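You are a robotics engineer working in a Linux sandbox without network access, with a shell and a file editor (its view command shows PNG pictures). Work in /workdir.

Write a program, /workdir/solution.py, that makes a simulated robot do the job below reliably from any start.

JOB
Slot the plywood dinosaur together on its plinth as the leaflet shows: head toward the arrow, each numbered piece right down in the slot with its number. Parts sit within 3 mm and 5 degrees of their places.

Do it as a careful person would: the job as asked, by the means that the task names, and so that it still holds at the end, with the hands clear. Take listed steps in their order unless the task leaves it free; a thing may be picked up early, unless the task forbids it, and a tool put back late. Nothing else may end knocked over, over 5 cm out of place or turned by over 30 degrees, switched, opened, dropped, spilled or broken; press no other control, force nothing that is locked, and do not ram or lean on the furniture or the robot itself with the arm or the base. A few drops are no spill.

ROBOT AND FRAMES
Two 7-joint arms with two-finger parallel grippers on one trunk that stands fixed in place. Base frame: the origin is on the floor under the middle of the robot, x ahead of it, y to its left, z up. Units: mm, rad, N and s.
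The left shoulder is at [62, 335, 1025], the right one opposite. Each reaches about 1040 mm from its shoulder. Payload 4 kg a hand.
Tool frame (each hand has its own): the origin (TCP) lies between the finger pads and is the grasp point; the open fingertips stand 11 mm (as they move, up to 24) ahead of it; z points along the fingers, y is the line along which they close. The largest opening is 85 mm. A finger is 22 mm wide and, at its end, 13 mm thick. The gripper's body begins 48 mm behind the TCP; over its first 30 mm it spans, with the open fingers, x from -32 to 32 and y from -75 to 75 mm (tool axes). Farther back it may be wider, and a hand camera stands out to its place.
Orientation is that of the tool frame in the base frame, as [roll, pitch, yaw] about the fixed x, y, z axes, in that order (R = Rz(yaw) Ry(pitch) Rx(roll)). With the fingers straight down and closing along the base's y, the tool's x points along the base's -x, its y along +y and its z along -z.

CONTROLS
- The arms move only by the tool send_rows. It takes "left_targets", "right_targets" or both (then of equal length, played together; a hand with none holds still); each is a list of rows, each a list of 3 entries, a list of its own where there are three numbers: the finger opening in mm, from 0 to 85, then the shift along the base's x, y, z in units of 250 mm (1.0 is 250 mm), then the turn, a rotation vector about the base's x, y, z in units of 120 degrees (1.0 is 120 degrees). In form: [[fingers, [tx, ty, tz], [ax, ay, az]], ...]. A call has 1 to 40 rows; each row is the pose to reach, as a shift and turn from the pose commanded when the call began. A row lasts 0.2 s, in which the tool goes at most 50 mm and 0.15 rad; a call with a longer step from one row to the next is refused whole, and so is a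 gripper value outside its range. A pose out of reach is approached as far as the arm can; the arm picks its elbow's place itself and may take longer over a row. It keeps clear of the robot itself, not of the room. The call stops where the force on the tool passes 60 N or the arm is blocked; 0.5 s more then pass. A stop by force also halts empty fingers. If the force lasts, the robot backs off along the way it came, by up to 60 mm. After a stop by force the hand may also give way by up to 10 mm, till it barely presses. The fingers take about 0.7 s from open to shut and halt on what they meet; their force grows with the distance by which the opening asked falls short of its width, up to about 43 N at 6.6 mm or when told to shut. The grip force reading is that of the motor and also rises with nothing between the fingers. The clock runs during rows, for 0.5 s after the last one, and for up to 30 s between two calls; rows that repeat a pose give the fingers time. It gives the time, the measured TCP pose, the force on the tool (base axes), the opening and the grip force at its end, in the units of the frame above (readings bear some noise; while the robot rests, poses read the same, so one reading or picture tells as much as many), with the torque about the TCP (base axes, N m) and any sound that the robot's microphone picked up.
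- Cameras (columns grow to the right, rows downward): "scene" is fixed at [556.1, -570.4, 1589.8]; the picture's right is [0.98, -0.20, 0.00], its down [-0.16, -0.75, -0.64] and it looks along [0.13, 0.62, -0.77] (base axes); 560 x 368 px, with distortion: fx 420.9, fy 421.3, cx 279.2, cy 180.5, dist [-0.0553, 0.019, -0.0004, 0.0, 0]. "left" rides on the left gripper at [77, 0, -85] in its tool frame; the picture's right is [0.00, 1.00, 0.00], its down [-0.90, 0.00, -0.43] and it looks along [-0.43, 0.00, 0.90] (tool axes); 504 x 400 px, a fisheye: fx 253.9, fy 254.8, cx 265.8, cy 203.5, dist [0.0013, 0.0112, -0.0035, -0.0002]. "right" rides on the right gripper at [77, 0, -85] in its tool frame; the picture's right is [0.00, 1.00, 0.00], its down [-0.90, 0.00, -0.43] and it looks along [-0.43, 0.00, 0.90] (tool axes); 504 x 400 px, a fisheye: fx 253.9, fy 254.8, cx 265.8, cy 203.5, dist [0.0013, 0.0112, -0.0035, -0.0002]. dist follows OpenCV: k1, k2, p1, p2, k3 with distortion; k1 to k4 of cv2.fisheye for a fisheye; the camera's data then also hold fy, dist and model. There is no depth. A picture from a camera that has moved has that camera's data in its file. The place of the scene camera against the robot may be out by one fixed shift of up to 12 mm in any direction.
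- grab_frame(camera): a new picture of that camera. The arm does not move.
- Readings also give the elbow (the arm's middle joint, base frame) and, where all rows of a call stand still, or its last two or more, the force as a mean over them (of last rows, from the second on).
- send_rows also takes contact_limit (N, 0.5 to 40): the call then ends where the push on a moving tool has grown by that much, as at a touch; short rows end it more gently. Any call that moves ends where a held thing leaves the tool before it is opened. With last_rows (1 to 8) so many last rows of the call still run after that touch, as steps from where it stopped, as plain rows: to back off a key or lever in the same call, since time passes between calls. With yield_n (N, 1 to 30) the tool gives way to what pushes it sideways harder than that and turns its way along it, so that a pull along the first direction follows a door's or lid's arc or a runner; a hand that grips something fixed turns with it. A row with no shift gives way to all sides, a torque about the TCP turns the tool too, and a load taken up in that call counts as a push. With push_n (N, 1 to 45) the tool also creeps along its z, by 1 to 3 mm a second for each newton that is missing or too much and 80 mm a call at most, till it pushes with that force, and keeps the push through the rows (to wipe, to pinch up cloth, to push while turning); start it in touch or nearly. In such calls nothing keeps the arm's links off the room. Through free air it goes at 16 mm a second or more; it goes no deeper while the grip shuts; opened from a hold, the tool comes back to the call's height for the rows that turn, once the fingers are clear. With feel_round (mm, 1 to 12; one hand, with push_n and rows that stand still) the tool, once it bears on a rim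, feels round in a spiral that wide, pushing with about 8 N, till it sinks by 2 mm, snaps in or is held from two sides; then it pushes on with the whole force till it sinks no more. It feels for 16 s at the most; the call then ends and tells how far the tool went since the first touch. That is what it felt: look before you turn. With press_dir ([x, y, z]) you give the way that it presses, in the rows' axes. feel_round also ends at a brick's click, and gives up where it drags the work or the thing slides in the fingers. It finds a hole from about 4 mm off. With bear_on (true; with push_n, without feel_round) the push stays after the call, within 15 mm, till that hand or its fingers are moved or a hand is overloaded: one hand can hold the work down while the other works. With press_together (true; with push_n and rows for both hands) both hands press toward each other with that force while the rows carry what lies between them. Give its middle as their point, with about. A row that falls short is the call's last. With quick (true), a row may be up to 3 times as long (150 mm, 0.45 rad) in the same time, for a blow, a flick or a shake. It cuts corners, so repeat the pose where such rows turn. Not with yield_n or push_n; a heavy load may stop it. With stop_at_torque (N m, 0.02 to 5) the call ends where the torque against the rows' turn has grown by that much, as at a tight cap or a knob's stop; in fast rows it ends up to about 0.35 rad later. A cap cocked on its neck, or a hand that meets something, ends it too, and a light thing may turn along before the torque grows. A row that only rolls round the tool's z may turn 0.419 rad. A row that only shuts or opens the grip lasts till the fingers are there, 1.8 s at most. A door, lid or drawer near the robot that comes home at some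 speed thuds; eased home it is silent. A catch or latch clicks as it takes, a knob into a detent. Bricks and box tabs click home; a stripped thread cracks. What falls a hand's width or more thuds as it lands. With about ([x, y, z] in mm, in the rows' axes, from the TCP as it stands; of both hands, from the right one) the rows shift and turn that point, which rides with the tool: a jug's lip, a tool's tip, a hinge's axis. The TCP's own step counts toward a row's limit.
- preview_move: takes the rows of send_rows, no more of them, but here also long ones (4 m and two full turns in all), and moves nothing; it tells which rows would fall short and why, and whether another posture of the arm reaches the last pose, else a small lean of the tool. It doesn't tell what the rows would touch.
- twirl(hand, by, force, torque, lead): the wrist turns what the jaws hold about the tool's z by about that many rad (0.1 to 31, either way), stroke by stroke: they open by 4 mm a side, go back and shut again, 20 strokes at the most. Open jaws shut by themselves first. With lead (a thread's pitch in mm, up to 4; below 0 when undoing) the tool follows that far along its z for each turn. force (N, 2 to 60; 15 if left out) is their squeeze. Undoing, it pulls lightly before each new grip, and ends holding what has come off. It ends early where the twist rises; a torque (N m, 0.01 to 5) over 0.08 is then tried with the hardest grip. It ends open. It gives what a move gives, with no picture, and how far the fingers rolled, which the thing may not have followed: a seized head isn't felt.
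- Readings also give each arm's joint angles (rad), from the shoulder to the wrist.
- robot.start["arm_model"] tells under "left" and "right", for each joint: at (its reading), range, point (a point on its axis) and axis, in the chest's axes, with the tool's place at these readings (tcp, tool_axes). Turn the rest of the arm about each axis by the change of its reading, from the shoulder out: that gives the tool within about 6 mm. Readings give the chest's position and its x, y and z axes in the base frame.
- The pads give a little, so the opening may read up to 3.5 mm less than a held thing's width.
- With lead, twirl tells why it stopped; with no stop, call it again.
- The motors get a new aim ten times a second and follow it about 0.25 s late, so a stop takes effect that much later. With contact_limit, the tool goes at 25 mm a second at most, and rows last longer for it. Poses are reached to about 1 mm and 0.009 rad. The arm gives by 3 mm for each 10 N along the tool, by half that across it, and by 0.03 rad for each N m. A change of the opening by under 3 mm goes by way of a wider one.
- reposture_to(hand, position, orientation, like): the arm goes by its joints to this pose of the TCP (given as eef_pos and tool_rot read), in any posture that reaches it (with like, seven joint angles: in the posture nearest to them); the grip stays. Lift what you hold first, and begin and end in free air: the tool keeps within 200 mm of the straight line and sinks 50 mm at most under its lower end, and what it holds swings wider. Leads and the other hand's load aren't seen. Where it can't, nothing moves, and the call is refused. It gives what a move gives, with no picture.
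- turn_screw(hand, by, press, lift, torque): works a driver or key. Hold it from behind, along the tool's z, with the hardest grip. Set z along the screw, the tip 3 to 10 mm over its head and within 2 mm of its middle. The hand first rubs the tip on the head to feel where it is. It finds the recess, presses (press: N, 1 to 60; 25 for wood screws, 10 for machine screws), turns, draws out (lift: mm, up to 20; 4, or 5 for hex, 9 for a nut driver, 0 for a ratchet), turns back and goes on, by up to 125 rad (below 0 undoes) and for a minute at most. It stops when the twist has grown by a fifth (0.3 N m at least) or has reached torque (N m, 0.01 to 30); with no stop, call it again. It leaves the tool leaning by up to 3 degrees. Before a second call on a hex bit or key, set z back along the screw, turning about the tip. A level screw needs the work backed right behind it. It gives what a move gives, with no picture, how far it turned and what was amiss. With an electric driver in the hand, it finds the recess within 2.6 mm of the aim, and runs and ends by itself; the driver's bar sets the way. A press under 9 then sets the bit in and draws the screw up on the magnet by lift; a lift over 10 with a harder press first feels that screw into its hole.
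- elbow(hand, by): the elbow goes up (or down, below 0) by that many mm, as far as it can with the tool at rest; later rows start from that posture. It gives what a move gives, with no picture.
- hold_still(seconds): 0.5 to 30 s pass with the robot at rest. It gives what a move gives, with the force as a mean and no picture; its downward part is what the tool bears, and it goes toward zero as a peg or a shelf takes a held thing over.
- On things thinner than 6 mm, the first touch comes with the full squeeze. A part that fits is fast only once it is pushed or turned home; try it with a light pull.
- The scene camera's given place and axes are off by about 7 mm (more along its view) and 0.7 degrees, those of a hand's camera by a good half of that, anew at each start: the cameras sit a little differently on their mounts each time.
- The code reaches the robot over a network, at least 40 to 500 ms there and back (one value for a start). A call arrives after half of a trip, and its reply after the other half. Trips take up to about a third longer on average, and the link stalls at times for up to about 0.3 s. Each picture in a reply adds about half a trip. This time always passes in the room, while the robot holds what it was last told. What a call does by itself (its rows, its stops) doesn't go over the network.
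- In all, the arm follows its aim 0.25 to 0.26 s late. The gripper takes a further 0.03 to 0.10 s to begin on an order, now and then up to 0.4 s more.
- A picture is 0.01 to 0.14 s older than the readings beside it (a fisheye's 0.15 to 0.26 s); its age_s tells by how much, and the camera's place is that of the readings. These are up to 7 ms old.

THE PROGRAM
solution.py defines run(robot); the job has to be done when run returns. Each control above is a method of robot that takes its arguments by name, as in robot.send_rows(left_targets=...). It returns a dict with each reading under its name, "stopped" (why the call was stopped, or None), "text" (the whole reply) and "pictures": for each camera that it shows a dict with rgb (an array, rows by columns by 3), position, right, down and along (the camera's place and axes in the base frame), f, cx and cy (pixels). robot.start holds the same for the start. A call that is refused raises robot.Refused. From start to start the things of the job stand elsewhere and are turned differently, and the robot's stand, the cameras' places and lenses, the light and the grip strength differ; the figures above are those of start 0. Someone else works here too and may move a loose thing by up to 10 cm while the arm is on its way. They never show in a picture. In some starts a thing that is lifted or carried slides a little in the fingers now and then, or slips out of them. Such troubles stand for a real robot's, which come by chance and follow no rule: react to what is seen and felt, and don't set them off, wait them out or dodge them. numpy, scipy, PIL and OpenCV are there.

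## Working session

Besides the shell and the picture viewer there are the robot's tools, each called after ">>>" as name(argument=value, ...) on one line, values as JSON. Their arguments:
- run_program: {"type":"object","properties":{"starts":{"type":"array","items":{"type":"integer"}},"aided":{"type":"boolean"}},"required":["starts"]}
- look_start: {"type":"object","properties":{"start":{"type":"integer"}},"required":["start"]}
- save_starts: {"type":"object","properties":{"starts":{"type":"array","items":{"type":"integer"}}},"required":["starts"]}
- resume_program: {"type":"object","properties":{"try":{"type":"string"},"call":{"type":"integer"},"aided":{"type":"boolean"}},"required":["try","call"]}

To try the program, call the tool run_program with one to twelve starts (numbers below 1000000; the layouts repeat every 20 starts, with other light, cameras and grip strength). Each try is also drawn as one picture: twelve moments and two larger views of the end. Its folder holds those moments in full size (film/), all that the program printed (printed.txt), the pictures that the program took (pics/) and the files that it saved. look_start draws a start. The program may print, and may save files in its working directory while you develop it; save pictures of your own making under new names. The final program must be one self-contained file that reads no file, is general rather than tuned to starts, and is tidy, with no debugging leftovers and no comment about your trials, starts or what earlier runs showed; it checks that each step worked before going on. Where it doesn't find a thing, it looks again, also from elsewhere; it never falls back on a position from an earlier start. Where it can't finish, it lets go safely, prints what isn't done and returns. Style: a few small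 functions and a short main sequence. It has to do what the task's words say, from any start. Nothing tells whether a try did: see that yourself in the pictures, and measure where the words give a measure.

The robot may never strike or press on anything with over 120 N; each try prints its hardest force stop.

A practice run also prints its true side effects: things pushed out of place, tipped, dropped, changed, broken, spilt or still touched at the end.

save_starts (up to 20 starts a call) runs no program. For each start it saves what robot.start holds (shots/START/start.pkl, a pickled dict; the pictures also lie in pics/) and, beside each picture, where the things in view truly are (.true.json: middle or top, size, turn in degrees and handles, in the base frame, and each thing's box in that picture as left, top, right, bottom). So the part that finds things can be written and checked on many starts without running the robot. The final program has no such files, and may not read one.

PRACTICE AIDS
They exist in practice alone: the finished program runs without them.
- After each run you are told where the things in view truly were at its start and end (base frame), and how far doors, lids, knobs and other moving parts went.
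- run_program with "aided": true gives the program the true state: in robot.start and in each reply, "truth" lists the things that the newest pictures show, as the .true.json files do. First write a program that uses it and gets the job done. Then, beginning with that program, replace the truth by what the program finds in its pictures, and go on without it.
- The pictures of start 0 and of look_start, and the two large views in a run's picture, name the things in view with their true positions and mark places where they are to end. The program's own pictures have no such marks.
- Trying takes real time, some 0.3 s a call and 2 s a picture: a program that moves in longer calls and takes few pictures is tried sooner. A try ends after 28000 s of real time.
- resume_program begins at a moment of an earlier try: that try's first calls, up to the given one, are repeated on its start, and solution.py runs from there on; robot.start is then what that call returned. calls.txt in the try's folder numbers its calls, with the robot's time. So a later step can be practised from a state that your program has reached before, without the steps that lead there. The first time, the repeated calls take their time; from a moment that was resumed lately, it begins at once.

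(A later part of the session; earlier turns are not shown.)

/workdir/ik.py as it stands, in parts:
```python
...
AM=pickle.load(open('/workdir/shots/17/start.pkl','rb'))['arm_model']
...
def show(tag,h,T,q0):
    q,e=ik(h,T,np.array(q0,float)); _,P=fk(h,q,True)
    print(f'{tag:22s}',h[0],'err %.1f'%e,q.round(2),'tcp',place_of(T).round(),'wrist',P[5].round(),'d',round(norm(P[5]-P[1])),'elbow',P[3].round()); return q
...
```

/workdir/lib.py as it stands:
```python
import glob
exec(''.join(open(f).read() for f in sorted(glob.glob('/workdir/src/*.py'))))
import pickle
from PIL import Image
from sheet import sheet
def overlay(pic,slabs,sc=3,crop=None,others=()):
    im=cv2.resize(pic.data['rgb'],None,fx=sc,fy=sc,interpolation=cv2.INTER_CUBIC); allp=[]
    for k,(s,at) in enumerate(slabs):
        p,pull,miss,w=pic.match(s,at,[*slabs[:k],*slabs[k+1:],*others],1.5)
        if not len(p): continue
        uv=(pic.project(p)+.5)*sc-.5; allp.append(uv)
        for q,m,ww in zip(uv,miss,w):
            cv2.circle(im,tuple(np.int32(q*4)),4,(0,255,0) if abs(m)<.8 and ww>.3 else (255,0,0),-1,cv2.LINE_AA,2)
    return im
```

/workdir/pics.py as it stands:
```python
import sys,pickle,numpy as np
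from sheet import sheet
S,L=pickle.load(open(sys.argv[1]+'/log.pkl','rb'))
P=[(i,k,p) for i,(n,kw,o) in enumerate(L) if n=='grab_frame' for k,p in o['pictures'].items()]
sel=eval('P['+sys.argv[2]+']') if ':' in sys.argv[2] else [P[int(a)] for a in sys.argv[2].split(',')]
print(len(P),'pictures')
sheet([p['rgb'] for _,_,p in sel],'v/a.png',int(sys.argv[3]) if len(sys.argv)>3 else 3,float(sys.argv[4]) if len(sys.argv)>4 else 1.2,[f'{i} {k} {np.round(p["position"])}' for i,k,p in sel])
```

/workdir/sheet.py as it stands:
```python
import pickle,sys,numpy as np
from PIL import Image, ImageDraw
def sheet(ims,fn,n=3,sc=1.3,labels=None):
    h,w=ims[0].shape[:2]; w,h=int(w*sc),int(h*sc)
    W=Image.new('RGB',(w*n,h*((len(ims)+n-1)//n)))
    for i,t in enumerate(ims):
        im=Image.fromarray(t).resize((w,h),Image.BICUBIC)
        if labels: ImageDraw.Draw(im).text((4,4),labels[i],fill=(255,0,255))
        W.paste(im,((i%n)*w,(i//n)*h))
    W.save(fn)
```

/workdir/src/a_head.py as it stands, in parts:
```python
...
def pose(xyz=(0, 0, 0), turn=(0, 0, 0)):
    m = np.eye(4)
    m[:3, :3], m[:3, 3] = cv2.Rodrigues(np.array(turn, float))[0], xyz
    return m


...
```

>>> run_program(starts=[2,3,5,6,7,8,9,10,11,12,13,14], aided=true)

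```text
start 2: the program ran to its end; ended at 1105 s after 576 calls; force stops 0; side effects: none; picture: runs/013_start2/film.png
truly, at the start (base frame, mm): model plinth middle [706.0, -144.0, 749.0], turned 62.0 degrees; fore leg piece middle [755.0, 229.0, 790.0], turned -90.0 degrees; hind leg piece middle [755.0, 117.0, 790.0], turned -90.0 degrees; dinosaur spine middle [643.0, 225.0, 772.0], turned -90.0 degrees; horn piece middle [699.0, 196.0, 779.0], turned -90.0 degrees; neck frill middle [755.0, 343.0, 780.0], turned -90.0 degrees; shoulder rib middle [587.0, 109.0, 776.0], turned -90.0 degrees; chest rib middle [699.0, 347.0, 781.0], turned -90.0 degrees; belly rib middle [699.0, 111.0, 785.0], turned -90.0 degrees; flank rib middle [587.0, 347.0, 778.0], turned -90.0 degrees; loin rib middle [587.0, 255.0, 773.0], turned -90.0 degrees; large tail bone middle [699.0, 257.0, 769.0], turned -90.0 degrees; small tail bone middle [587.0, 183.0, 767.0], turned -90.0 degrees; planet gear middle [596.0, -380.0, 747.0], turned -90.0 degrees; planet gear middle [681.0, -385.0, 747.0], turned -83.0 degrees; green plug middle [562.0, 516.0, 746.0], turned 180.0 degrees
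truly, at the end (base frame, mm): model plinth middle [630.0, -60.0, 749.0], turned -134.0 degrees; fore leg piece middle [674.0, -15.0, 789.0], turned -44.0 degrees; hind leg piece middle [586.0, -105.0, 789.0], turned -44.0 degrees; dinosaur spine middle [629.0, -61.0, 824.0], turned -134.0 degrees; horn piece middle [706.0, 18.0, 846.0], turned -44.0 degrees; neck frill middle [691.0, 2.0, 842.0], turned -44.0 degrees; shoulder rib middle [659.0, -30.0, 830.0], turned -44.0 degrees; chest rib middle [644.0, -45.0, 828.0], turned -45.0 degrees; belly rib middle [630.0, -60.0, 826.0], turned -44.0 degrees; flank rib middle [615.0, -75.0, 831.0], turned -45.0 degrees; loin rib middle [600.0, -90.0, 833.0], turned -44.0 degrees; large tail bone middle [569.0, -122.0, 826.0], turned -44.0 degrees; small tail bone middle [553.0, -138.0, 821.0], turned -45.0 degrees; planet gear middle [596.0, -380.0, 747.0], turned -90.0 degrees; ring gear middle [611.0, -500.0, 747.0], turned -90.0 degrees; planet gear middle [681.0, -385.0, 747.0], turned -83.0 degrees
horns (1): the left hand was stopped on its way
ABORT

start 3: the program crashed; ended at 194 s after 95 calls; force stops 0; side effects: none; picture: runs/013_start3/film.png
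truly, at the start (base frame, mm): model plinth middle [653.0, -310.0, 749.0], turned -23.0 degrees; fore leg piece middle [755.0, 129.0, 790.0], turned -90.0 degrees; hind leg piece middle [755.0, 17.0, 790.0], turned -90.0 degrees; dinosaur spine middle [643.0, 125.0, 772.0], turned -90.0 degrees; horn piece middle [699.0, 96.0, 779.0], turned -90.0 degrees; neck frill middle [755.0, 243.0, 780.0], turned -90.0 degrees; shoulder rib middle [587.0, 9.0, 776.0], turned -90.0 degrees; chest rib middle [699.0, 247.0, 781.0], turned -90.0 degrees; belly rib middle [699.0, 11.0, 785.0], turned -90.0 degrees; flank rib middle [587.0, 247.0, 778.0], turned -90.0 degrees; loin rib middle [587.0, 155.0, 773.0], turned -90.0 degrees; large tail bone middle [699.0, 157.0, 769.0], turned -90.0 degrees; small tail bone middle [587.0, 83.0, 767.0], turned -90.0 degrees; green plug middle [562.0, 416.0, 746.0], turned 180.0 degrees; blue plug middle [605.0, 438.0, 746.0], turned 180.0 degrees; planet gear middle [596.0, -480.0, 747.0], turned -90.0 degrees
truly, at the end (base frame, mm): model plinth middle [626.0, -168.0, 749.0], turned -130.0 degrees; fore leg piece middle [755.0, 129.0, 790.0], turned -90.0 degrees; hind leg piece middle [755.0, 17.0, 790.0], turned -90.0 degrees; dinosaur spine middle [643.0, 125.0, 772.0], turned -90.0 degrees; horn piece middle [699.0, 96.0, 779.0], turned -90.0 degrees; neck frill middle [755.0, 243.0, 780.0], turned -90.0 degrees; shoulder rib middle [587.0, 9.0, 776.0], turned -90.0 degrees; chest rib middle [699.0, 247.0, 781.0], turned -90.0 degrees; belly rib middle [699.0, 11.0, 785.0], turned -90.0 degrees; flank rib middle [587.0, 247.0, 778.0], turned -90.0 degrees; loin rib middle [587.0, 155.0, 773.0], turned -90.0 degrees; large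 tail bone middle [699.0, 157.0, 769.0], turned -90.0 degrees; small tail bone middle [587.0, 83.0, 767.0], turned -90.0 degrees; green plug middle [562.0, 416.0, 746.0], turned 180.0 degrees; blue plug middle [605.0, 438.0, 746.0], turned 180.0 degrees; planet gear middle [596.0, -480.0, 747.0], turned -90.0 degrees
Traceback (most recent call last):
  File "solution.py", line 828, in run
    _run(robot)
    ~~~~^^^^^^^
  File "solution.py", line 795, in run
    calibrate(left, model, radians(-42))
    ~~~~~~~~~^^^^^^^^^^^^^^^^^^^^^^^^^^^
  File "solution.py", line 564, in calibrate
    hand.travel(view(place_of(model.at), 230, heading + radians(turn), radians(30), radians(roll)))
    ~~~~~~~~~~~^^^^^^^^^^^^^^^^^^^^^^^^^^^^^^^^^^^^^^^^^^^^^^^^^^^^^^^^^^^^^^^^^^^^^^^^^^^^^^^^^^^^
  File "solution.py", line 434, in travel
    self.read(self.robot.reposture_to(hand=self.name, position=place_of(over).tolist(),
              ~~~~~~~~~~~~~~~~~~~~~~~^^^^^^^^^^^^^^^^^^^^^^^^^^^^^^^^^^^^^^^^^^^^^^^^^^
  File "solution.py", line 815, in call
    o = getattr(s.r, name)(**kw)
Refused: it found no way there; nothing moved

start 5: the program ran to its end; ended at 685 s after 347 calls; force stops 0; side effects: none; picture: runs/013_start5/film.png
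truly, at the start (base frame, mm): model plinth middle [750.0, -267.0, 749.0], turned 44.0 degrees; fore leg piece middle [755.0, 129.0, 790.0], turned -90.0 degrees; hind leg piece middle [755.0, 17.0, 790.0], turned -90.0 degrees; dinosaur spine middle [643.0, 125.0, 772.0], turned -90.0 degrees; horn piece middle [699.0, 96.0, 779.0], turned -90.0 degrees; neck frill middle [755.0, 243.0, 780.0], turned -90.0 degrees; shoulder rib middle [587.0, 9.0, 776.0], turned -90.0 degrees; chest rib middle [699.0, 247.0, 781.0], turned -90.0 degrees; belly rib middle [699.0, 11.0, 785.0], turned -90.0 degrees; flank rib middle [587.0, 247.0, 778.0], turned -90.0 degrees; loin rib middle [587.0, 155.0, 773.0], turned -90.0 degrees; large tail bone middle [699.0, 157.0, 769.0], turned -90.0 degrees; small tail bone middle [587.0, 83.0, 767.0], turned -90.0 degrees; planet gear middle [596.0, -480.0, 747.0], turned -90.0 degrees; planet gear middle [681.0, -485.0, 747.0], turned -83.0 degrees; green plug middle [562.0, 416.0, 746.0], turned 180.0 degrees
truly, at the end (base frame, mm): model plinth middle [619.0, -156.0, 749.0], turned -128.0 degrees; fore leg piece middle [658.0, -106.0, 789.0], turned -38.0 degrees; hind leg piece middle [580.0, -205.0, 789.0], turned -38.0 degrees; dinosaur spine middle [618.0, -156.0, 824.0], turned -128.0 degrees; horn piece middle [699.0, 108.0, 779.0], turned -89.0 degrees; neck frill middle [755.0, 243.0, 780.0], turned -90.0 degrees; shoulder rib middle [645.0, -122.0, 830.0], turned -38.0 degrees; chest rib middle [632.0, -139.0, 828.0], turned -38.0 degrees; belly rib middle [663.0, 32.0, 758.0], turned -92.0 degrees; flank rib middle [587.0, 247.0, 778.0], turned -90.0 degrees; loin rib middle [587.0, 155.0, 773.0], turned -90.0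 degrees; large tail bone middle [699.0, 157.0, 769.0], turned -90.0 degrees; small tail bone middle [587.0, 83.0, 767.0], turned -90.0 degrees; planet gear middle [596.0, -480.0, 747.0], turned -90.0 degrees; planet gear middle [681.0, -485.0, 747.0], turned -83.0 degrees; ring gear middle [611.0, -600.0, 747.0], turned -90.0 degrees
belly rib (5): the left hand was stopped on its way
ABORT

start 6: the program ran to its end; ended at 1040 s after 500 calls; force stops 0; side effects: none; picture: runs/013_start6/film.png
truly, at the start (base frame, mm): model plinth middle [645.0, -292.0, 749.0], turned -27.0 degrees; fore leg piece middle [755.0, 129.0, 790.0], turned -90.0 degrees; hind leg piece middle [755.0, 17.0, 790.0], turned -90.0 degrees; dinosaur spine middle [643.0, 125.0, 772.0], turned -90.0 degrees; horn piece middle [699.0, 96.0, 779.0], turned -90.0 degrees; neck frill middle [755.0, 243.0, 780.0], turned -90.0 degrees; shoulder rib middle [587.0, 9.0, 776.0], turned -90.0 degrees; chest rib middle [699.0, 247.0, 781.0], turned -90.0 degrees; belly rib middle [699.0, 11.0, 785.0], turned -90.0 degrees; flank rib middle [587.0, 247.0, 778.0], turned -90.0 degrees; loin rib middle [587.0, 155.0, 773.0], turned -90.0 degrees; large tail bone middle [699.0, 157.0, 769.0], turned -90.0 degrees; small tail bone middle [587.0, 83.0, 767.0], turned -90.0 degrees; green plug middle [562.0, 416.0, 746.0], turned 180.0 degrees; blue plug middle [605.0, 438.0, 746.0], turned 180.0 degrees; planet gear middle [596.0, -480.0, 747.0], turned -90.0 degrees
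truly, at the end (base frame, mm): model plinth middle [622.0, -168.0, 749.0], turned -130.0 degrees; fore leg piece middle [662.0, -120.0, 789.0], turned -40.0 degrees; hind leg piece middle [581.0, -216.0, 789.0], turned -40.0 degrees; dinosaur spine middle [621.0, -169.0, 824.0], turned -130.0 degrees; horn piece middle [692.0, -84.0, 846.0], turned -40.0 degrees; neck frill middle [678.0, -101.0, 842.0], turned -39.0 degrees; shoulder rib middle [649.0, -135.0, 830.0], turned -40.0 degrees; chest rib middle [636.0, -152.0, 828.0], turned -40.0 degrees; belly rib middle [622.0, -168.0, 826.0], turned -40.0 degrees; flank rib middle [609.0, -184.0, 831.0], turned -41.0 degrees; loin rib middle [595.0, -200.0, 833.0], turned -40.0 degrees; large tail bone middle [566.0, -235.0, 826.0], turned -40.0 degrees; small tail bone middle [552.0, -252.0, 821.0], turned -41.0 degrees; green plug middle [562.0, 416.0, 746.0], turned 180.0 degrees; blue plug middle [605.0, 438.0, 746.0], turned 180.0 degrees; planet gear middle [596.0, -480.0, 747.0], turned -90.0 degrees

start 7: the program ran to its end; ended at 869 s after 488 calls; force stops 0; side effects: none; picture: runs/013_start7/film.png
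truly, at the start (base frame, mm): model plinth middle [649.0, -161.0, 749.0], turned -90.0 degrees; fore leg piece middle [755.0, 179.0, 790.0], turned -90.0 degrees; hind leg piece middle [755.0, 67.0, 790.0], turned -90.0 degrees; dinosaur spine middle [643.0, 175.0, 772.0], turned -90.0 degrees; horn piece middle [699.0, 146.0, 779.0], turned -90.0 degrees; neck frill middle [755.0, 293.0, 780.0], turned -90.0 degrees; shoulder rib middle [587.0, 59.0, 776.0], turned -90.0 degrees; chest rib middle [699.0, 297.0, 781.0], turned -90.0 degrees; belly rib middle [699.0, 61.0, 785.0], turned -90.0 degrees; flank rib middle [587.0, 297.0, 778.0], turned -90.0 degrees; loin rib middle [587.0, 205.0, 773.0], turned -90.0 degrees; large tail bone middle [699.0, 207.0, 769.0], turned -90.0 degrees; small tail bone middle [587.0, 133.0, 767.0], turned -90.0 degrees; green plug middle [562.0, 466.0, 746.0], turned 180.0 degrees; planet gear middle [596.0, -430.0, 747.0], turned -90.0 degrees; blue plug middle [605.0, 488.0, 746.0], turned 180.0 degrees
truly, at the end (base frame, mm): model plinth middle [626.0, -108.0, 749.0], turned -134.0 degrees; fore leg piece middle [669.0, -63.0, 789.0], turned -44.0 degrees; hind leg piece middle [582.0, -154.0, 789.0], turned -44.0 degrees; dinosaur spine middle [625.0, -109.0, 824.0], turned -134.0 degrees; horn piece middle [701.0, -30.0, 846.0], turned -44.0 degrees; neck frill middle [686.0, -46.0, 842.0], turned -44.0 degrees; shoulder rib middle [655.0, -78.0, 830.0], turned -44.0 degrees; chest rib middle [640.0, -93.0, 828.0], turned -44.0 degrees; belly rib middle [626.0, -108.0, 826.0], turned -44.0 degrees; flank rib middle [611.0, -123.0, 831.0], turned -44.0 degrees; loin rib middle [597.0, -139.0, 833.0], turned -44.0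 degrees; large tail bone middle [565.0, -171.0, 826.0], turned -44.0 degrees; small tail bone middle [550.0, -187.0, 821.0], turned -44.0 degrees; planet gear middle [596.0, -430.0, 747.0], turned -90.0 degrees; blue plug middle [605.0, 488.0, 746.0], turned 180.0 degrees; red plug middle [648.0, 502.0, 746.0], turned 180.0 degrees

start 8: the program crashed; ended at 688 s after 393 calls; force stops 0; side effects: none; picture: runs/013_start8/film.png
truly, at the start (base frame, mm): model plinth middle [689.0, -60.0, 749.0], turned 65.0 degrees; fore leg piece middle [755.0, 229.0, 790.0], turned -90.0 degrees; hind leg piece middle [755.0, 117.0, 790.0], turned -90.0 degrees; dinosaur spine middle [643.0, 225.0, 772.0], turned -90.0 degrees; horn piece middle [699.0, 196.0, 779.0], turned -90.0 degrees; neck frill middle [755.0, 343.0, 780.0], turned -90.0 degrees; shoulder rib middle [587.0, 109.0, 776.0], turned -90.0 degrees; chest rib middle [699.0, 347.0, 781.0], turned -90.0 degrees; belly rib middle [699.0, 111.0, 785.0], turned -90.0 degrees; flank rib middle [587.0, 347.0, 778.0], turned -90.0 degrees; loin rib middle [587.0, 255.0, 773.0], turned -90.0 degrees; large tail bone middle [699.0, 257.0, 769.0], turned -90.0 degrees; small tail bone middle [587.0, 183.0, 767.0], turned -90.0 degrees; green plug middle [562.0, 516.0, 746.0], turned 180.0 degrees; blue plug middle [605.0, 538.0, 746.0], turned 180.0 degrees; yellow plug middle [691.0, 506.0, 746.0], turned 180.0 degrees
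truly, at the end (base frame, mm): model plinth middle [628.0, -71.0, 749.0], turned -135.0 degrees; fore leg piece middle [672.0, -26.0, 789.0], turned -45.0 degrees; hind leg piece middle [584.0, -116.0, 789.0], turned -45.0 degrees; dinosaur spine middle [627.0, -72.0, 824.0], turned -135.0 degrees; horn piece middle [699.0, 196.0, 779.0], turned -90.0 degrees; neck frill middle [755.0, 343.0, 780.0], turned -90.0 degrees; shoulder rib middle [657.0, -41.0, 830.0], turned -45.0 degrees; chest rib middle [643.0, -56.0, 828.0], turned -45.0 degrees; belly rib middle [628.0, -71.0, 826.0], turned -45.0 degrees; flank rib middle [613.0, -86.0, 831.0], turned -44.0 degrees; loin rib middle [587.0, 255.0, 773.0], turned -90.0 degrees; large tail bone middle [699.0, 257.0, 769.0], turned -90.0 degrees; small tail bone middle [587.0, 183.0, 767.0], turned -90.0 degrees; planet gear middle [596.0, -380.0, 747.0], turned -90.0 degrees; planet gear middle [681.0, -385.0, 747.0], turned -83.0 degrees; planet gear middle [721.0, -470.0, 747.0], turned -76.0 degrees
Traceback (most recent call last):
  File "solution.py", line 828, in run
    _run(robot)
    ~~~~^^^^^^^
  File "solution.py", line 799, in run
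    build_in(piece, left, right, rack, model)
    ~~~~~~~~^^^^^^^^^^^^^^^^^^^^^^^^^^^^^^^^^
  File "solution.py", line 766, in build_in
    grip = pick(hand, piece, at, model)
  File "solution.py", line 656, in pick
    hand.travel(places[0] @ grip)
    ~~~~~~~~~~~^^^^^^^^^^^^^^^^^^
  File "solution.py", line 434, in travel
    self.read(self.robot.reposture_to(hand=self.name, position=place_of(over).tolist(),
              ~~~~~~~~~~~~~~~~~~~~~~~^^^^^^^^^^^^^^^^^^^^^^^^^^^^^^^^^^^^^^^^^^^^^^^^^^
  File "solution.py", line 815, in call
    o = getattr(s.r, name)(**kw)
Refused: it found no way there; nothing moved

start 9: the program crashed; ended at 402 s after 208 calls; force stops 0; side effects: none; picture: runs/013_start9/film.png
truly, at the start (base frame, mm): model plinth middle [618.0, -131.0, 749.0], turned 105.0 degrees; fore leg piece middle [755.0, 229.0, 790.0], turned -90.0 degrees; hind leg piece middle [755.0, 117.0, 790.0], turned -90.0 degrees; dinosaur spine middle [643.0, 225.0, 772.0], turned -90.0 degrees; horn piece middle [699.0, 196.0, 779.0], turned -90.0 degrees; neck frill middle [755.0, 343.0, 780.0], turned -90.0 degrees; shoulder rib middle [587.0, 109.0, 776.0], turned -90.0 degrees; chest rib middle [699.0, 347.0, 781.0], turned -90.0 degrees; belly rib middle [699.0, 111.0, 785.0], turned -90.0 degrees; flank rib middle [587.0, 347.0, 778.0], turned -90.0 degrees; loin rib middle [587.0, 255.0, 773.0], turned -90.0 degrees; large tail bone middle [699.0, 257.0, 769.0], turned -90.0 degrees; small tail bone middle [587.0, 183.0, 767.0], turned -90.0 degrees; green plug middle [562.0, 516.0, 746.0], turned 180.0 degrees; blue plug middle [605.0, 538.0, 746.0], turned 180.0 degrees; red plug middle [648.0, 552.0, 746.0], turned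 180.0 degrees
truly, at the end (base frame, mm): model plinth middle [624.0, -63.0, 749.0], turned -134.0 degrees; fore leg piece middle [667.0, -18.0, 789.0], turned -44.0 degrees; hind leg piece middle [580.0, -108.0, 789.0], turned -44.0 degrees; dinosaur spine middle [643.0, 225.0, 772.0], turned -90.0 degrees; horn piece middle [699.0, 196.0, 779.0], turned -90.0 degrees; neck frill middle [755.0, 343.0, 780.0], turned -90.0 degrees; shoulder rib middle [587.0, 109.0, 776.0], turned -90.0 degrees; chest rib middle [699.0, 347.0, 781.0], turned -90.0 degrees; belly rib middle [699.0, 111.0, 785.0], turned -90.0 degrees; flank rib middle [587.0, 347.0, 778.0], turned -90.0 degrees; loin rib middle [587.0, 255.0, 773.0], turned -90.0 degrees; large tail bone middle [699.0, 257.0, 769.0], turned -90.0 degrees; small tail bone middle [587.0, 183.0, 767.0], turned -90.0 degrees; green plug middle [562.0, 516.0, 746.0], turned 180.0 degrees; blue plug middle [605.0, 538.0, 746.0], turned 180.0 degrees; planet gear middle [596.0, -380.0, 747.0], turned -90.0 degrees
Traceback (most recent call last):
  File "solution.py", line 828, in run
    _run(robot)
    ~~~~^^^^^^^
  File "solution.py", line 799, in run
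    build_in(piece, left, right, rack, model)
    ~~~~~~~~^^^^^^^^^^^^^^^^^^^^^^^^^^^^^^^^^
  File "solution.py", line 766, in build_in
    grip = pick(hand, piece, at, model)
  File "solution.py", line 656, in pick
    hand.travel(places[0] @ grip)
    ~~~~~~~~~~~^^^^^^^^^^^^^^^^^^
  File "solution.py", line 434, in travel
    self.read(self.robot.reposture_to(hand=self.name, position=place_of(over).tolist(),
              ~~~~~~~~~~~~~~~~~~~~~~~^^^^^^^^^^^^^^^^^^^^^^^^^^^^^^^^^^^^^^^^^^^^^^^^^^
  File "solution.py", line 815, in call
    o = getattr(s.r, name)(**kw)
Refused: it found no way there; nothing moved

start 10: the program ran to its end; ended at 1131 s after 557 calls; force stops 0; side effects: none; picture: runs/013_start10/film.png
truly, at the start (base frame, mm): model plinth middle [680.0, -228.0, 749.0], turned -33.0 degrees; fore leg piece middle [755.0, 129.0, 790.0], turned -90.0 degrees; hind leg piece middle [755.0, 17.0, 790.0], turned -90.0 degrees; dinosaur spine middle [643.0, 125.0, 772.0], turned -90.0 degrees; horn piece middle [699.0, 96.0, 779.0], turned -90.0 degrees; neck frill middle [755.0, 243.0, 780.0], turned -90.0 degrees; shoulder rib middle [587.0, 9.0, 776.0], turned -90.0 degrees; chest rib middle [699.0, 247.0, 781.0], turned -90.0 degrees; belly rib middle [699.0, 11.0, 785.0], turned -90.0 degrees; flank rib middle [587.0, 247.0, 778.0], turned -90.0 degrees; loin rib middle [587.0, 155.0, 773.0], turned -90.0 degrees; large tail bone middle [699.0, 157.0, 769.0], turned -90.0 degrees; small tail bone middle [587.0, 83.0, 767.0], turned -90.0 degrees; green plug middle [562.0, 416.0, 746.0], turned 180.0 degrees; blue plug middle [605.0, 438.0, 746.0], turned 180.0 degrees; yellow plug middle [691.0, 406.0, 746.0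], turned 180.0 degrees
truly, at the end (base frame, mm): model plinth middle [624.0, -157.0, 749.0], turned -131.0 degrees; fore leg piece middle [666.0, -109.0, 789.0], turned -41.0 degrees; hind leg piece middle [583.0, -205.0, 789.0], turned -41.0 degrees; dinosaur spine middle [624.0, -157.0, 824.0], turned -131.0 degrees; horn piece middle [696.0, -74.0, 846.0], turned -41.0 degrees; neck frill middle [682.0, -91.0, 842.0], turned -40.0 degrees; shoulder rib middle [652.0, -125.0, 830.0], turned -41.0 degrees; chest rib middle [638.0, -141.0, 828.0], turned -41.0 degrees; belly rib middle [625.0, -157.0, 826.0], turned -41.0 degrees; flank rib middle [611.0, -173.0, 831.0], turned -41.0 degrees; loin rib middle [597.0, -188.0, 833.0], turned -41.0 degrees; large tail bone middle [568.0, -222.0, 826.0], turned -41.0 degrees; small tail bone middle [554.0, -239.0, 821.0], turned -41.0 degrees; green plug middle [562.0, 416.0, 746.0], turned 180.0 degrees; blue plug middle [605.0, 438.0, 746.0], turned 180.0 degrees; planet gear middle [596.0, -480.0, 747.0], turned -90.0 degrees

start 11: the program ran to its end; ended at 846 s after 477 calls; force stops 0; side effects: none; picture: runs/013_start11/film.png
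truly, at the start (base frame, mm): model plinth middle [674.0, -292.0, 749.0], turned -145.0 degrees; fore leg piece middle [755.0, 129.0, 790.0], turned -90.0 degrees; hind leg piece middle [755.0, 17.0, 790.0], turned -90.0 degrees; dinosaur spine middle [643.0, 125.0, 772.0], turned -90.0 degrees; horn piece middle [699.0, 96.0, 779.0], turned -90.0 degrees; neck frill middle [755.0, 243.0, 780.0], turned -90.0 degrees; shoulder rib middle [587.0, 9.0, 776.0], turned -90.0 degrees; chest rib middle [699.0, 247.0, 781.0], turned -90.0 degrees; belly rib middle [699.0, 11.0, 785.0], turned -90.0 degrees; flank rib middle [587.0, 247.0, 778.0], turned -90.0 degrees; loin rib middle [587.0, 155.0, 773.0], turned -90.0 degrees; large tail bone middle [699.0, 157.0, 769.0], turned -90.0 degrees; small tail bone middle [587.0, 83.0, 767.0], turned -90.0 degrees; green plug middle [562.0, 416.0, 746.0], turned 180.0 degrees; blue plug middle [605.0, 438.0, 746.0], turned 180.0 degrees; yellow plug middle [691.0, 406.0, 746.0], turned 180.0 degrees
truly, at the end (base frame, mm): model plinth middle [626.0, -160.0, 749.0], turned -135.0 degrees; fore leg piece middle [671.0, -116.0, 789.0], turned -45.0 degrees; hind leg piece middle [582.0, -205.0, 789.0], turned -45.0 degrees; dinosaur spine middle [626.0, -161.0, 824.0], turned -135.0 degrees; horn piece middle [703.0, -83.0, 846.0], turned -45.0 degrees; neck frill middle [688.0, -98.0, 842.0], turned -45.0 degrees; shoulder rib middle [656.0, -130.0, 830.0], turned -45.0 degrees; chest rib middle [641.0, -145.0, 828.0], turned -45.0 degrees; belly rib middle [626.0, -160.0, 826.0], turned -45.0 degrees; flank rib middle [612.0, -175.0, 831.0], turned -45.0 degrees; loin rib middle [597.0, -190.0, 833.0], turned -45.0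 degrees; large tail bone middle [565.0, -222.0, 826.0], turned -45.0 degrees; small tail bone middle [550.0, -238.0, 821.0], turned -45.0 degrees; green plug middle [562.0, 416.0, 746.0], turned 180.0 degrees; blue plug middle [605.0, 438.0, 746.0], turned 180.0 degrees; planet gear middle [596.0, -480.0, 747.0], turned -90.0 degrees

start 12: the program crashed; ended at 25 s after 9 calls; force stops 0; side effects: none; picture: runs/013_start12/film.png
truly, at the start (base frame, mm): model plinth middle [656.0, -92.0, 749.0], turned 50.0 degrees; fore leg piece middle [755.0, 229.0, 790.0], turned -90.0 degrees; hind leg piece middle [755.0, 117.0, 790.0], turned -90.0 degrees; dinosaur spine middle [643.0, 225.0, 772.0], turned -90.0 degrees; horn piece middle [699.0, 196.0, 779.0], turned -90.0 degrees; neck frill middle [755.0, 343.0, 780.0], turned -90.0 degrees; shoulder rib middle [587.0, 109.0, 776.0], turned -90.0 degrees; chest rib middle [699.0, 347.0, 781.0], turned -90.0 degrees; belly rib middle [699.0, 111.0, 785.0], turned -90.0 degrees; flank rib middle [587.0, 347.0, 778.0], turned -90.0 degrees; loin rib middle [587.0, 255.0, 773.0], turned -90.0 degrees; large tail bone middle [699.0, 257.0, 769.0], turned -90.0 degrees; small tail bone middle [587.0, 183.0, 767.0], turned -90.0 degrees; green plug middle [562.0, 516.0, 746.0], turned 180.0 degrees; blue plug middle [605.0, 538.0, 746.0], turned 180.0 degrees; yellow plug middle [691.0, 506.0, 746.0], turned 180.0 degrees
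truly, at the end (base frame, mm): model plinth middle [656.0, -92.0, 749.0], turned 50.0 degrees; fore leg piece middle [755.0, 229.0, 790.0], turned -90.0 degrees; hind leg piece middle [755.0, 117.0, 790.0], turned -90.0 degrees; dinosaur spine middle [643.0, 225.0, 772.0], turned -90.0 degrees; horn piece middle [699.0, 196.0, 779.0], turned -90.0 degrees; neck frill middle [755.0, 343.0, 780.0], turned -90.0 degrees; shoulder rib middle [587.0, 109.0, 776.0], turned -90.0 degrees; chest rib middle [699.0, 347.0, 781.0], turned -90.0 degrees; belly rib middle [699.0, 111.0, 785.0], turned -90.0 degrees; flank rib middle [587.0, 347.0, 778.0], turned -90.0 degrees; loin rib middle [587.0, 255.0, 773.0], turned -90.0 degrees; large tail bone middle [699.0, 257.0, 769.0], turned -90.0 degrees; small tail bone middle [587.0, 183.0, 767.0], turned -90.0 degrees; planet gear middle [596.0, -380.0, 747.0], turned -90.0 degrees; green plug middle [562.0, 516.0, 746.0], turned 180.0 degrees; ring gear middle [611.0, -500.0, 747.0], turned -90.0 degrees
Traceback (most recent call last):
  File "solution.py", line 828, in run
    _run(robot)
    ~~~~^^^^^^^
  File "solution.py", line 791, in run
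    rack.find(left)
    ~~~~~~~~~^^^^^^
  File "solution.py", line 594, in find
    raise Trouble("the rack isn't in sight")
<run_path>.Trouble: the rack isn't in sight

start 13: the program ran to its end; ended at 1059 s after 568 calls; force stops 0; side effects: none; picture: runs/013_start13/film.png
truly, at the start (base frame, mm): model plinth middle [627.0, -223.0, 749.0], turned 73.0 degrees; fore leg piece middle [755.0, 129.0, 790.0], turned -90.0 degrees; hind leg piece middle [755.0, 17.0, 790.0], turned -90.0 degrees; dinosaur spine middle [643.0, 125.0, 772.0], turned -90.0 degrees; horn piece middle [699.0, 96.0, 779.0], turned -90.0 degrees; neck frill middle [755.0, 243.0, 780.0], turned -90.0 degrees; shoulder rib middle [587.0, 9.0, 776.0], turned -90.0 degrees; chest rib middle [699.0, 247.0, 781.0], turned -90.0 degrees; belly rib middle [699.0, 11.0, 785.0], turned -90.0 degrees; flank rib middle [587.0, 247.0, 778.0], turned -90.0 degrees; loin rib middle [587.0, 155.0, 773.0], turned -90.0 degrees; large tail bone middle [699.0, 157.0, 769.0], turned -90.0 degrees; small tail bone middle [587.0, 83.0, 767.0], turned -90.0 degrees; green plug middle [562.0, 416.0, 746.0], turned 180.0 degrees; blue plug middle [605.0, 438.0, 746.0], turned 180.0 degrees; planet gear middle [596.0, -480.0, 747.0], turned -90.0 degrees
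truly, at the end (base frame, mm): model plinth middle [628.0, -161.0, 749.0], turned -135.0 degrees; fore leg piece middle [672.0, -116.0, 789.0], turned -45.0 degrees; hind leg piece middle [583.0, -206.0, 789.0], turned -45.0 degrees; dinosaur spine middle [627.0, -162.0, 824.0], turned -135.0 degrees; horn piece middle [705.0, -84.0, 846.0], turned -45.0 degrees; neck frill middle [689.0, -99.0, 842.0], turned -43.0 degrees; shoulder rib middle [657.0, -131.0, 830.0], turned -45.0 degrees; chest rib middle [643.0, -146.0, 828.0], turned -45.0 degrees; belly rib middle [628.0, -161.0, 826.0], turned -45.0 degrees; flank rib middle [613.0, -176.0, 831.0], turned -45.0 degrees; loin rib middle [598.0, -191.0, 833.0], turned -45.0 degrees; large tail bone middle [566.0, -223.0, 826.0], turned -45.0 degrees; small tail bone middle [551.0, -238.0, 821.0], turned -45.0 degrees; planet gear middle [596.0, -480.0, 747.0], turned -90.0 degrees; planet gear middle [681.0, -485.0, 747.0], turned -83.0 degrees; ring gear middle [611.0, -600.0, 747.0], turned -90.0 degrees
horns (1): the left hand was stopped on its way
ABORT

start 14: the program ran to its end; ended at 934 s after 496 calls; force stops 0; side effects: none; picture: runs/013_start14/film.png
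truly, at the start (base frame, mm): model plinth middle [667.0, -218.0, 749.0], turned 125.0 degrees; fore leg piece middle [755.0, 179.0, 790.0], turned -90.0 degrees; hind leg piece middle [755.0, 67.0, 790.0], turned -90.0 degrees; dinosaur spine middle [643.0, 175.0, 772.0], turned -90.0 degrees; horn piece middle [699.0, 146.0, 779.0], turned -90.0 degrees; neck frill middle [755.0, 293.0, 780.0], turned -90.0 degrees; shoulder rib middle [587.0, 59.0, 776.0], turned -90.0 degrees; chest rib middle [699.0, 297.0, 781.0], turned -90.0 degrees; belly rib middle [699.0, 61.0, 785.0], turned -90.0 degrees; flank rib middle [587.0, 297.0, 778.0], turned -90.0 degrees; loin rib middle [587.0, 205.0, 773.0], turned -90.0 degrees; large tail bone middle [699.0, 207.0, 769.0], turned -90.0 degrees; small tail bone middle [587.0, 133.0, 767.0], turned -90.0 degrees; green plug middle [562.0, 466.0, 746.0], turned 180.0 degrees; blue plug middle [605.0, 488.0, 746.0], turned 180.0 degrees; yellow plug middle [691.0, 456.0, 746.0], turned 180.0 degrees
truly, at the end (base frame, mm): model plinth middle [627.0, -115.0, 749.0], turned -135.0 degrees; fore leg piece middle [672.0, -71.0, 789.0], turned -45.0 degrees; hind leg piece middle [583.0, -159.0, 789.0], turned -45.0 degrees; dinosaur spine middle [627.0, -116.0, 824.0], turned -135.0 degrees; horn piece middle [705.0, -38.0, 846.0], turned -45.0 degrees; neck frill middle [689.0, -54.0, 842.0], turned -44.0 degrees; shoulder rib middle [657.0, -86.0, 830.0], turned -46.0 degrees; chest rib middle [642.0, -100.0, 828.0], turned -46.0 degrees; belly rib middle [627.0, -115.0, 826.0], turned -45.0 degrees; flank rib middle [612.0, -130.0, 831.0], turned -45.0 degrees; loin rib middle [597.0, -144.0, 833.0], turned -45.0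 degrees; large tail bone middle [566.0, -176.0, 826.0], turned -46.0 degrees; small tail bone middle [550.0, -191.0, 821.0], turned -45.0 degrees; green plug middle [562.0, 466.0, 746.0], turned 180.0 degrees; planet gear middle [596.0, -430.0, 747.0], turned -90.0 degrees; blue plug middle [605.0, 488.0, 746.0], turned 180.0 degrees
```

```bash
cd /workdir; for s in 2 5 13; do echo == $s; grep -v "survey\|step" runs/013_start$s/dev.txt | grep -B6 -A22 "TROUBLE" | cut -c1-170; done; for s in 6 7 10 11 14; do echo == $s;  grep "blocked\|STOP\|REFUS\|  !" runs/013_start$s/dev.txt | grep -v "as much as was\|held thing" | cut -c1-150; done
```

```text
== 2
515   picked horns (1) 5.9 [0.11 0.61 0.01] [ 0. 20.  0.]
521   sight [0.52 0.41 0.27 0.37 0.41 0.34 0.42 0.46 0.21 0.16 0.31 0.75] 0.64 off [-0.63  0.23  0.04] [ 0.01 -0.04 -0.16] model [ 0.53  0.3  -0.15]
524   sight [0.55 0.45 0.34 0.35 0.4  0.34 0.44 0.44 0.2  0.25 0.16 0.71] 0.67 off [0.24 0.33 0.05] [ 0.04 -0.07 -0.21] model [-0.04 -0.05 -0.04]
539   sight [0.51 0.48 0.27 0.4  0.42 0.34 0.39 0.45 0.21 0.14 0.27 0.67] 0.73 off [2.97 0.94 0.25] [-0.33 -0.02  2.95] model [ 0.09 -0.13  0.01]
539   check [3.22 1.15 0.31] [-0.21 -0.05  3.15]
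543    STOP stopped in row 6 (left hand): the force on the tool changed by as much as was asked; the commanded pose now li
543 TROUBLE the left hand was stopped on its way
548 plinth 0.45 [630.08 -60.13 758.  ] -134.14
552   stands 0.02 [698.91 195.54 746.  ]
555 rack [671. 225. 754.] 0.0
570 LOST horns (1)
== 5
302   sight [0.57 0.49 0.46 0.69 0.58] 0.71 off [-0.13  0.09  0.02] [-0.04  0.01 -0.31] model [ 0.12 -0.12 -0.1 ]
302   check [-0.16  0.24 -0.1 ] [ 0.03 -0.02 -0.32]
302 belly rib (5)
306   stands 0.87 [699.07  10.6  746.3 ]
312   picked belly rib (5) 6.0 [ 0.01  0.43 -0.14] [ 0. 20.  0.]
315    STOP stopped in row 1 (left hand): the held thing left the tool; the commanded pose is now the measured one
315 TROUBLE the left hand was stopped on its way
320 plinth 0.48 [ 618.55 -156.55  758.  ] -128.37
324   stands 0.08 [699.28   9.74 746.06]
327 rack [671. 124. 754.] 0.0
341 LOST belly rib (5)
== 13
512   picked horns (1) 5.9 [-0.43 -0.3  -1.39] [ 0. 20.  0.]
518   sight [0.32 0.47 0.31 0.42 0.45 0.39 0.42 0.47 0.16 0.27 0.37 0.73] 0.66 off [0.57 1.57 0.16] [-0.05 -0.01 -0.16] model [-0.11  0.18  0.02]
521   sight [0.32 0.52 0.35 0.41 0.43 0.39 0.45 0.48 0.16 0.27 0.28 0.72] 0.65 off [-0.45 -1.11  0.13] [-0.01 -0.05 -0.33] model [ 0.27 -0.2  -0.13]
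531   sight [0.31 0.51 0.29 0.45 0.44 0.38 0.42 0.48 0.17 0.26 0.37 0.65] 0.73 off [3.41 1.82 0.13] [-0.09  0.05  2.78] model [-0.34  0.08  0.  ]
531   check [3.7  2.06 0.59] [ 0.04 -0.12  2.95]
535    STOP stopped in row 6 (left hand): the force on the tool changed by as much as was asked; the commanded pose now li
535 TROUBLE the left hand was stopped on its way
540 plinth 0.44 [ 628.68 -160.43  758.  ] -134.82
544   stands 0.02 [699.8   95.89 745.98]
547 rack [673.19 124.24 754.  ] 0.01
561 LOST horns (1)
== 6
== 7
== 10
200    blocked 5.0 [ 1.86 12.33  0.44] [-3.2, 2.7, 12.8]
211    blocked 10.0 [ 1.44 12.66  0.21] [-2.0, 1.4, 6.2]
220    blocked 5.0 [ 1.49 12.17  0.51] [-2.9, 3.6, 9.6]
== 11
== 14
```

```bash
cd /workdir && python - <<'EOF'
import pickle,numpy as np
from ik import *
np.set_printoptions(suppress=True,linewidth=220,precision=2)
print(np.array(AM['left']['range']).T)
for s in (3,8,9):
    S,L=pickle.load(open(f'runs/013_start{s}/log.pkl','rb'))
    n,kw,o=L[-1]; h=kw['hand']
    prev=[o for _,_,o in L[:-1] if isinstance(o,dict) and h+'_joint angles' in o][-1]
    oth='left' if h=='right' else 'right'
    print(s,h,kw['position'],np.degrees(kw['orientation']),'\n  from',prev[h+'_eef_pos'],np.degrees(prev[h+'_tool_rot']),prev[h+'_joint angles'],'other',prev[oth+'_eef_pos'])
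    T=pose(kw['position'],Rotation.from_euler('xyz',kw['orientation']).as_rotvec())
    show('like',h,T,kw['like']); show('cur',h,T,prev[h+'_joint angles'])
EOF
sed -n '/fore legs$/,/^... spine$/p' runs/013_start10/dev.txt | cut -c1-150 | head -60; python pics.py runs/013_start12 0:4 2 1.3
```

```text
[[-3.05 -2.2  -3.05  0.03 -3.05 -2.04 -3.05]
 [ 3.05  2.2   3.05  2.53  3.05  2.04  3.05]]
3 left [617.0997145401828, -79.13080566990585, 1020.0] [-149.62   -8.65 -137.04] 
  from [500.1, 401.8, 1020.0] [179.79  -0.11  -0.17] [-0.162, 0.351, 0.007, 1.513, -0.007, 1.278, 0.175] other [500.3, -401.8, 1020.0]
like                   l err 0.0 [ 0.14  0.74 -0.74  1.19  0.32  0.85  1.59] tcp [ 617.  -79. 1020.] wrist [ 540.   63. 1284.] d 609 elbow [ 337.  297. 1340.]
cur                    l err 0.0 [ 0.16  0.73 -0.71  1.19  0.28  0.85  1.61] tcp [ 617.  -79. 1020.] wrist [ 540.   63. 1284.] d 609 elbow [ 334.  293. 1342.]
8 left [588.3436220567877, 263.06158078163116, 1020.0] [179.46 -20.03 -89.82] 
  from [508.1, 315.6, 1018.1] [-139.57   -7.68  -96.83] [1.525, -0.314, 1.452, 2.244, 0.449, 0.255, 1.279] other [623.8, -190.7, 904.0]
like                   l err 0.0 [-0.37  0.63 -0.56  1.21 -0.03  1.35  1.48] tcp [ 588.  263. 1020.] wrist [ 591.  369. 1311.] d 606 elbow [ 286.  424. 1367.]
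cur                    l err 0.0 [ 2.47 -0.83  1.9   1.25  0.45  1.41  1.15] tcp [ 588.  263. 1020.] wrist [ 591.  369. 1311.] d 602 elbow [ 310.  510. 1313.]
9 right [643.755268934798, 213.58445511062436, 1020.0] [174.35 -35.14  89.95] 
  from [609.8, -196.1, 1021.6] [119.4   -4.87 165.01] [0.101, 0.707, 0.6, 1.566, 1.768, -1.609, 0.585] other [500.0, 401.7, 1020.0]
like                   r err 0.0 [ 0.49  1.01 -0.41  0.54 -0.08  1.16  0.92] tcp [ 644.  214. 1020.] wrist [ 613.   36. 1272.] d 708 elbow [ 376. -169. 1252.]
cur                    r err 0.0 [ 0.79  1.03  0.85  0.57  1.9  -1.38 -1.94] tcp [ 644.  214. 1020.] wrist [ 613.   36. 1272.] d 707 elbow [ 322.  -78. 1237.]
146 fore legs
150   stands 0.57 [754.94 128.34 746.14]
158   picked fore legs 6.1 [-0.4   0.11  0.4 ] [ 0. 30.  0.]
164   sight [0.62] 0.8 off [-0.33  0.33  0.19] [-0.03  0.09 -0.01] model [-0.36  0.38 -0.09]
167   sight [0.63] 0.75 off [0.22 0.64 0.22] [-0.04  0.11 -0.06] model [-0.05  0.11  0.08]
168    step 15.0 [ 0.12 15.19 -0.1 ] [0.2, 0.7, -0.6]
169    step 10.0 [ 0.86 10.12 -0.18] [-0.1, -0.5, -0.9]
170    step 10.0 [ 0.7   9.89 -0.26] [0.4, -0.2, -1.1]
171    step 5.0 [-1.37  4.29 -0.13] [0.3, 0.4, -0.9]
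175   sight [0.6] 0.74 off [-1.64 -0.01  0.32] [-0.24  0.27  0.11] model [ 0.54 -1.07 -0.13]
175   check [-0.15  0.1  -0.21] [-0.26 -0.11  0.12]
175 hind legs
179   stands 0.63 [754.45  16.36 746.18]
185   picked hind legs 5.8 [0.7  0.02 1.18] [ 0. 40.  0.]
191   sight [0.64 0.57] 0.61 off [-0.91  1.3  -0.1 ] [ 0.06  0.15 -0.06] model [ 0.6  -0.44 -0.09]
194   sight [0.61 0.46] 0.57 off [ 0.   -0.56  0.01] [ 0.01  0.06 -0.16] model [-0.12  0.07 -0.06]
195    step 15.0 [ 0.6  15.37  0.87] [-0.5, -0.1, -0.7]
196    step 15.0 [-0.25 15.47  0.02] [0.6, 0.4, 0.5]
197    step 10.0 [ 0.5  12.49  1.42] [0.0, 1.0, 2.5]
198    step 10.0 [ 0.57 12.48  1.19] [-1.1, 0.0, 3.9]
199    step 10.0 [ 0.75 12.48  0.78] [-1.0, 0.0, 4.5]
200    blocked 5.0 [ 1.86 12.33  0.44] [-3.2, 2.7, 12.8]
204   sight [0.63 0.55] 0.58 off [-0.05 -0.16  0.03] [0.01 0.08 0.19] model [ 0.15 -0.01  0.01]
207   sight [0.61 0.46] 0.54 off [0.23 0.4  0.01] [-0.  -0.  -0.1] model [-0.14  0.02 -0.  ]
208    step 15.0 [ 0.14 15.15  0.38] [0.3, 0.0, 0.2]
209    step 10.0 [ 1.01 12.79  0.37] [1.1, -0.7, 2.6]
210    step 10.0 [ 0.99 12.83  0.32] [-1.3, 0.6, 4.2]
211    blocked 10.0 [ 1.44 12.66  0.21] [-2.0, 1.4, 6.2]
214   sight [0.64 0.56] 0.55 off [ 0.15 -0.08 -0.04] [0.02 0.03 0.17] model [ 0.06  0.05 -0.01]
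217   sight [0.6  0.48] 0.54 off [-0.11 -0.04  0.02] [-0.02  0.02 -0.08] model [0.13 0.07 0.12]
218    step 15.0 [-0.27 15.46  0.18] [-0.3, -0.6, -0.5]
219    step 10.0 [ 0.75 12.27  0.26] [-1.4, 0.9, 3.1]
220    blocked 5.0 [ 1.49 12.17  0.51] [-2.9, 3.6, 9.6]
224   sight [0.63 0.56] 0.63 off [ 0.17 -0.43 -0.07] [0.07 0.06 0.27] model [-0.28  0.05 -0.19]
227   sight [0.61 0.48] 0.55 off [ 0.14  0.71 -0.01] [-0.01 -0.02 -0.05] model [ 0.18 -0.03  0.05]
228    step 15.0 [-0.72 15.19 -0.32] [0.1, 0.1, 0.0]
229    step 10.0 [-0.48  9.9  -0.26] [0.1, 0.7, -0.4]
230    step 5.0 [ 0.93  5.35 -0.58] [0.6, -0.3, -0.3]
234   sight [0.63 0.47] 0.63 off [0.37 0.43 0.18] [-0.22  0.2   0.1 ] model [ 0.45  0.42 -0.12]
234   check [-0.22  0.55 -0.27] [-0.23  0.04  0.1 ]
234 spine
4 pictures
```

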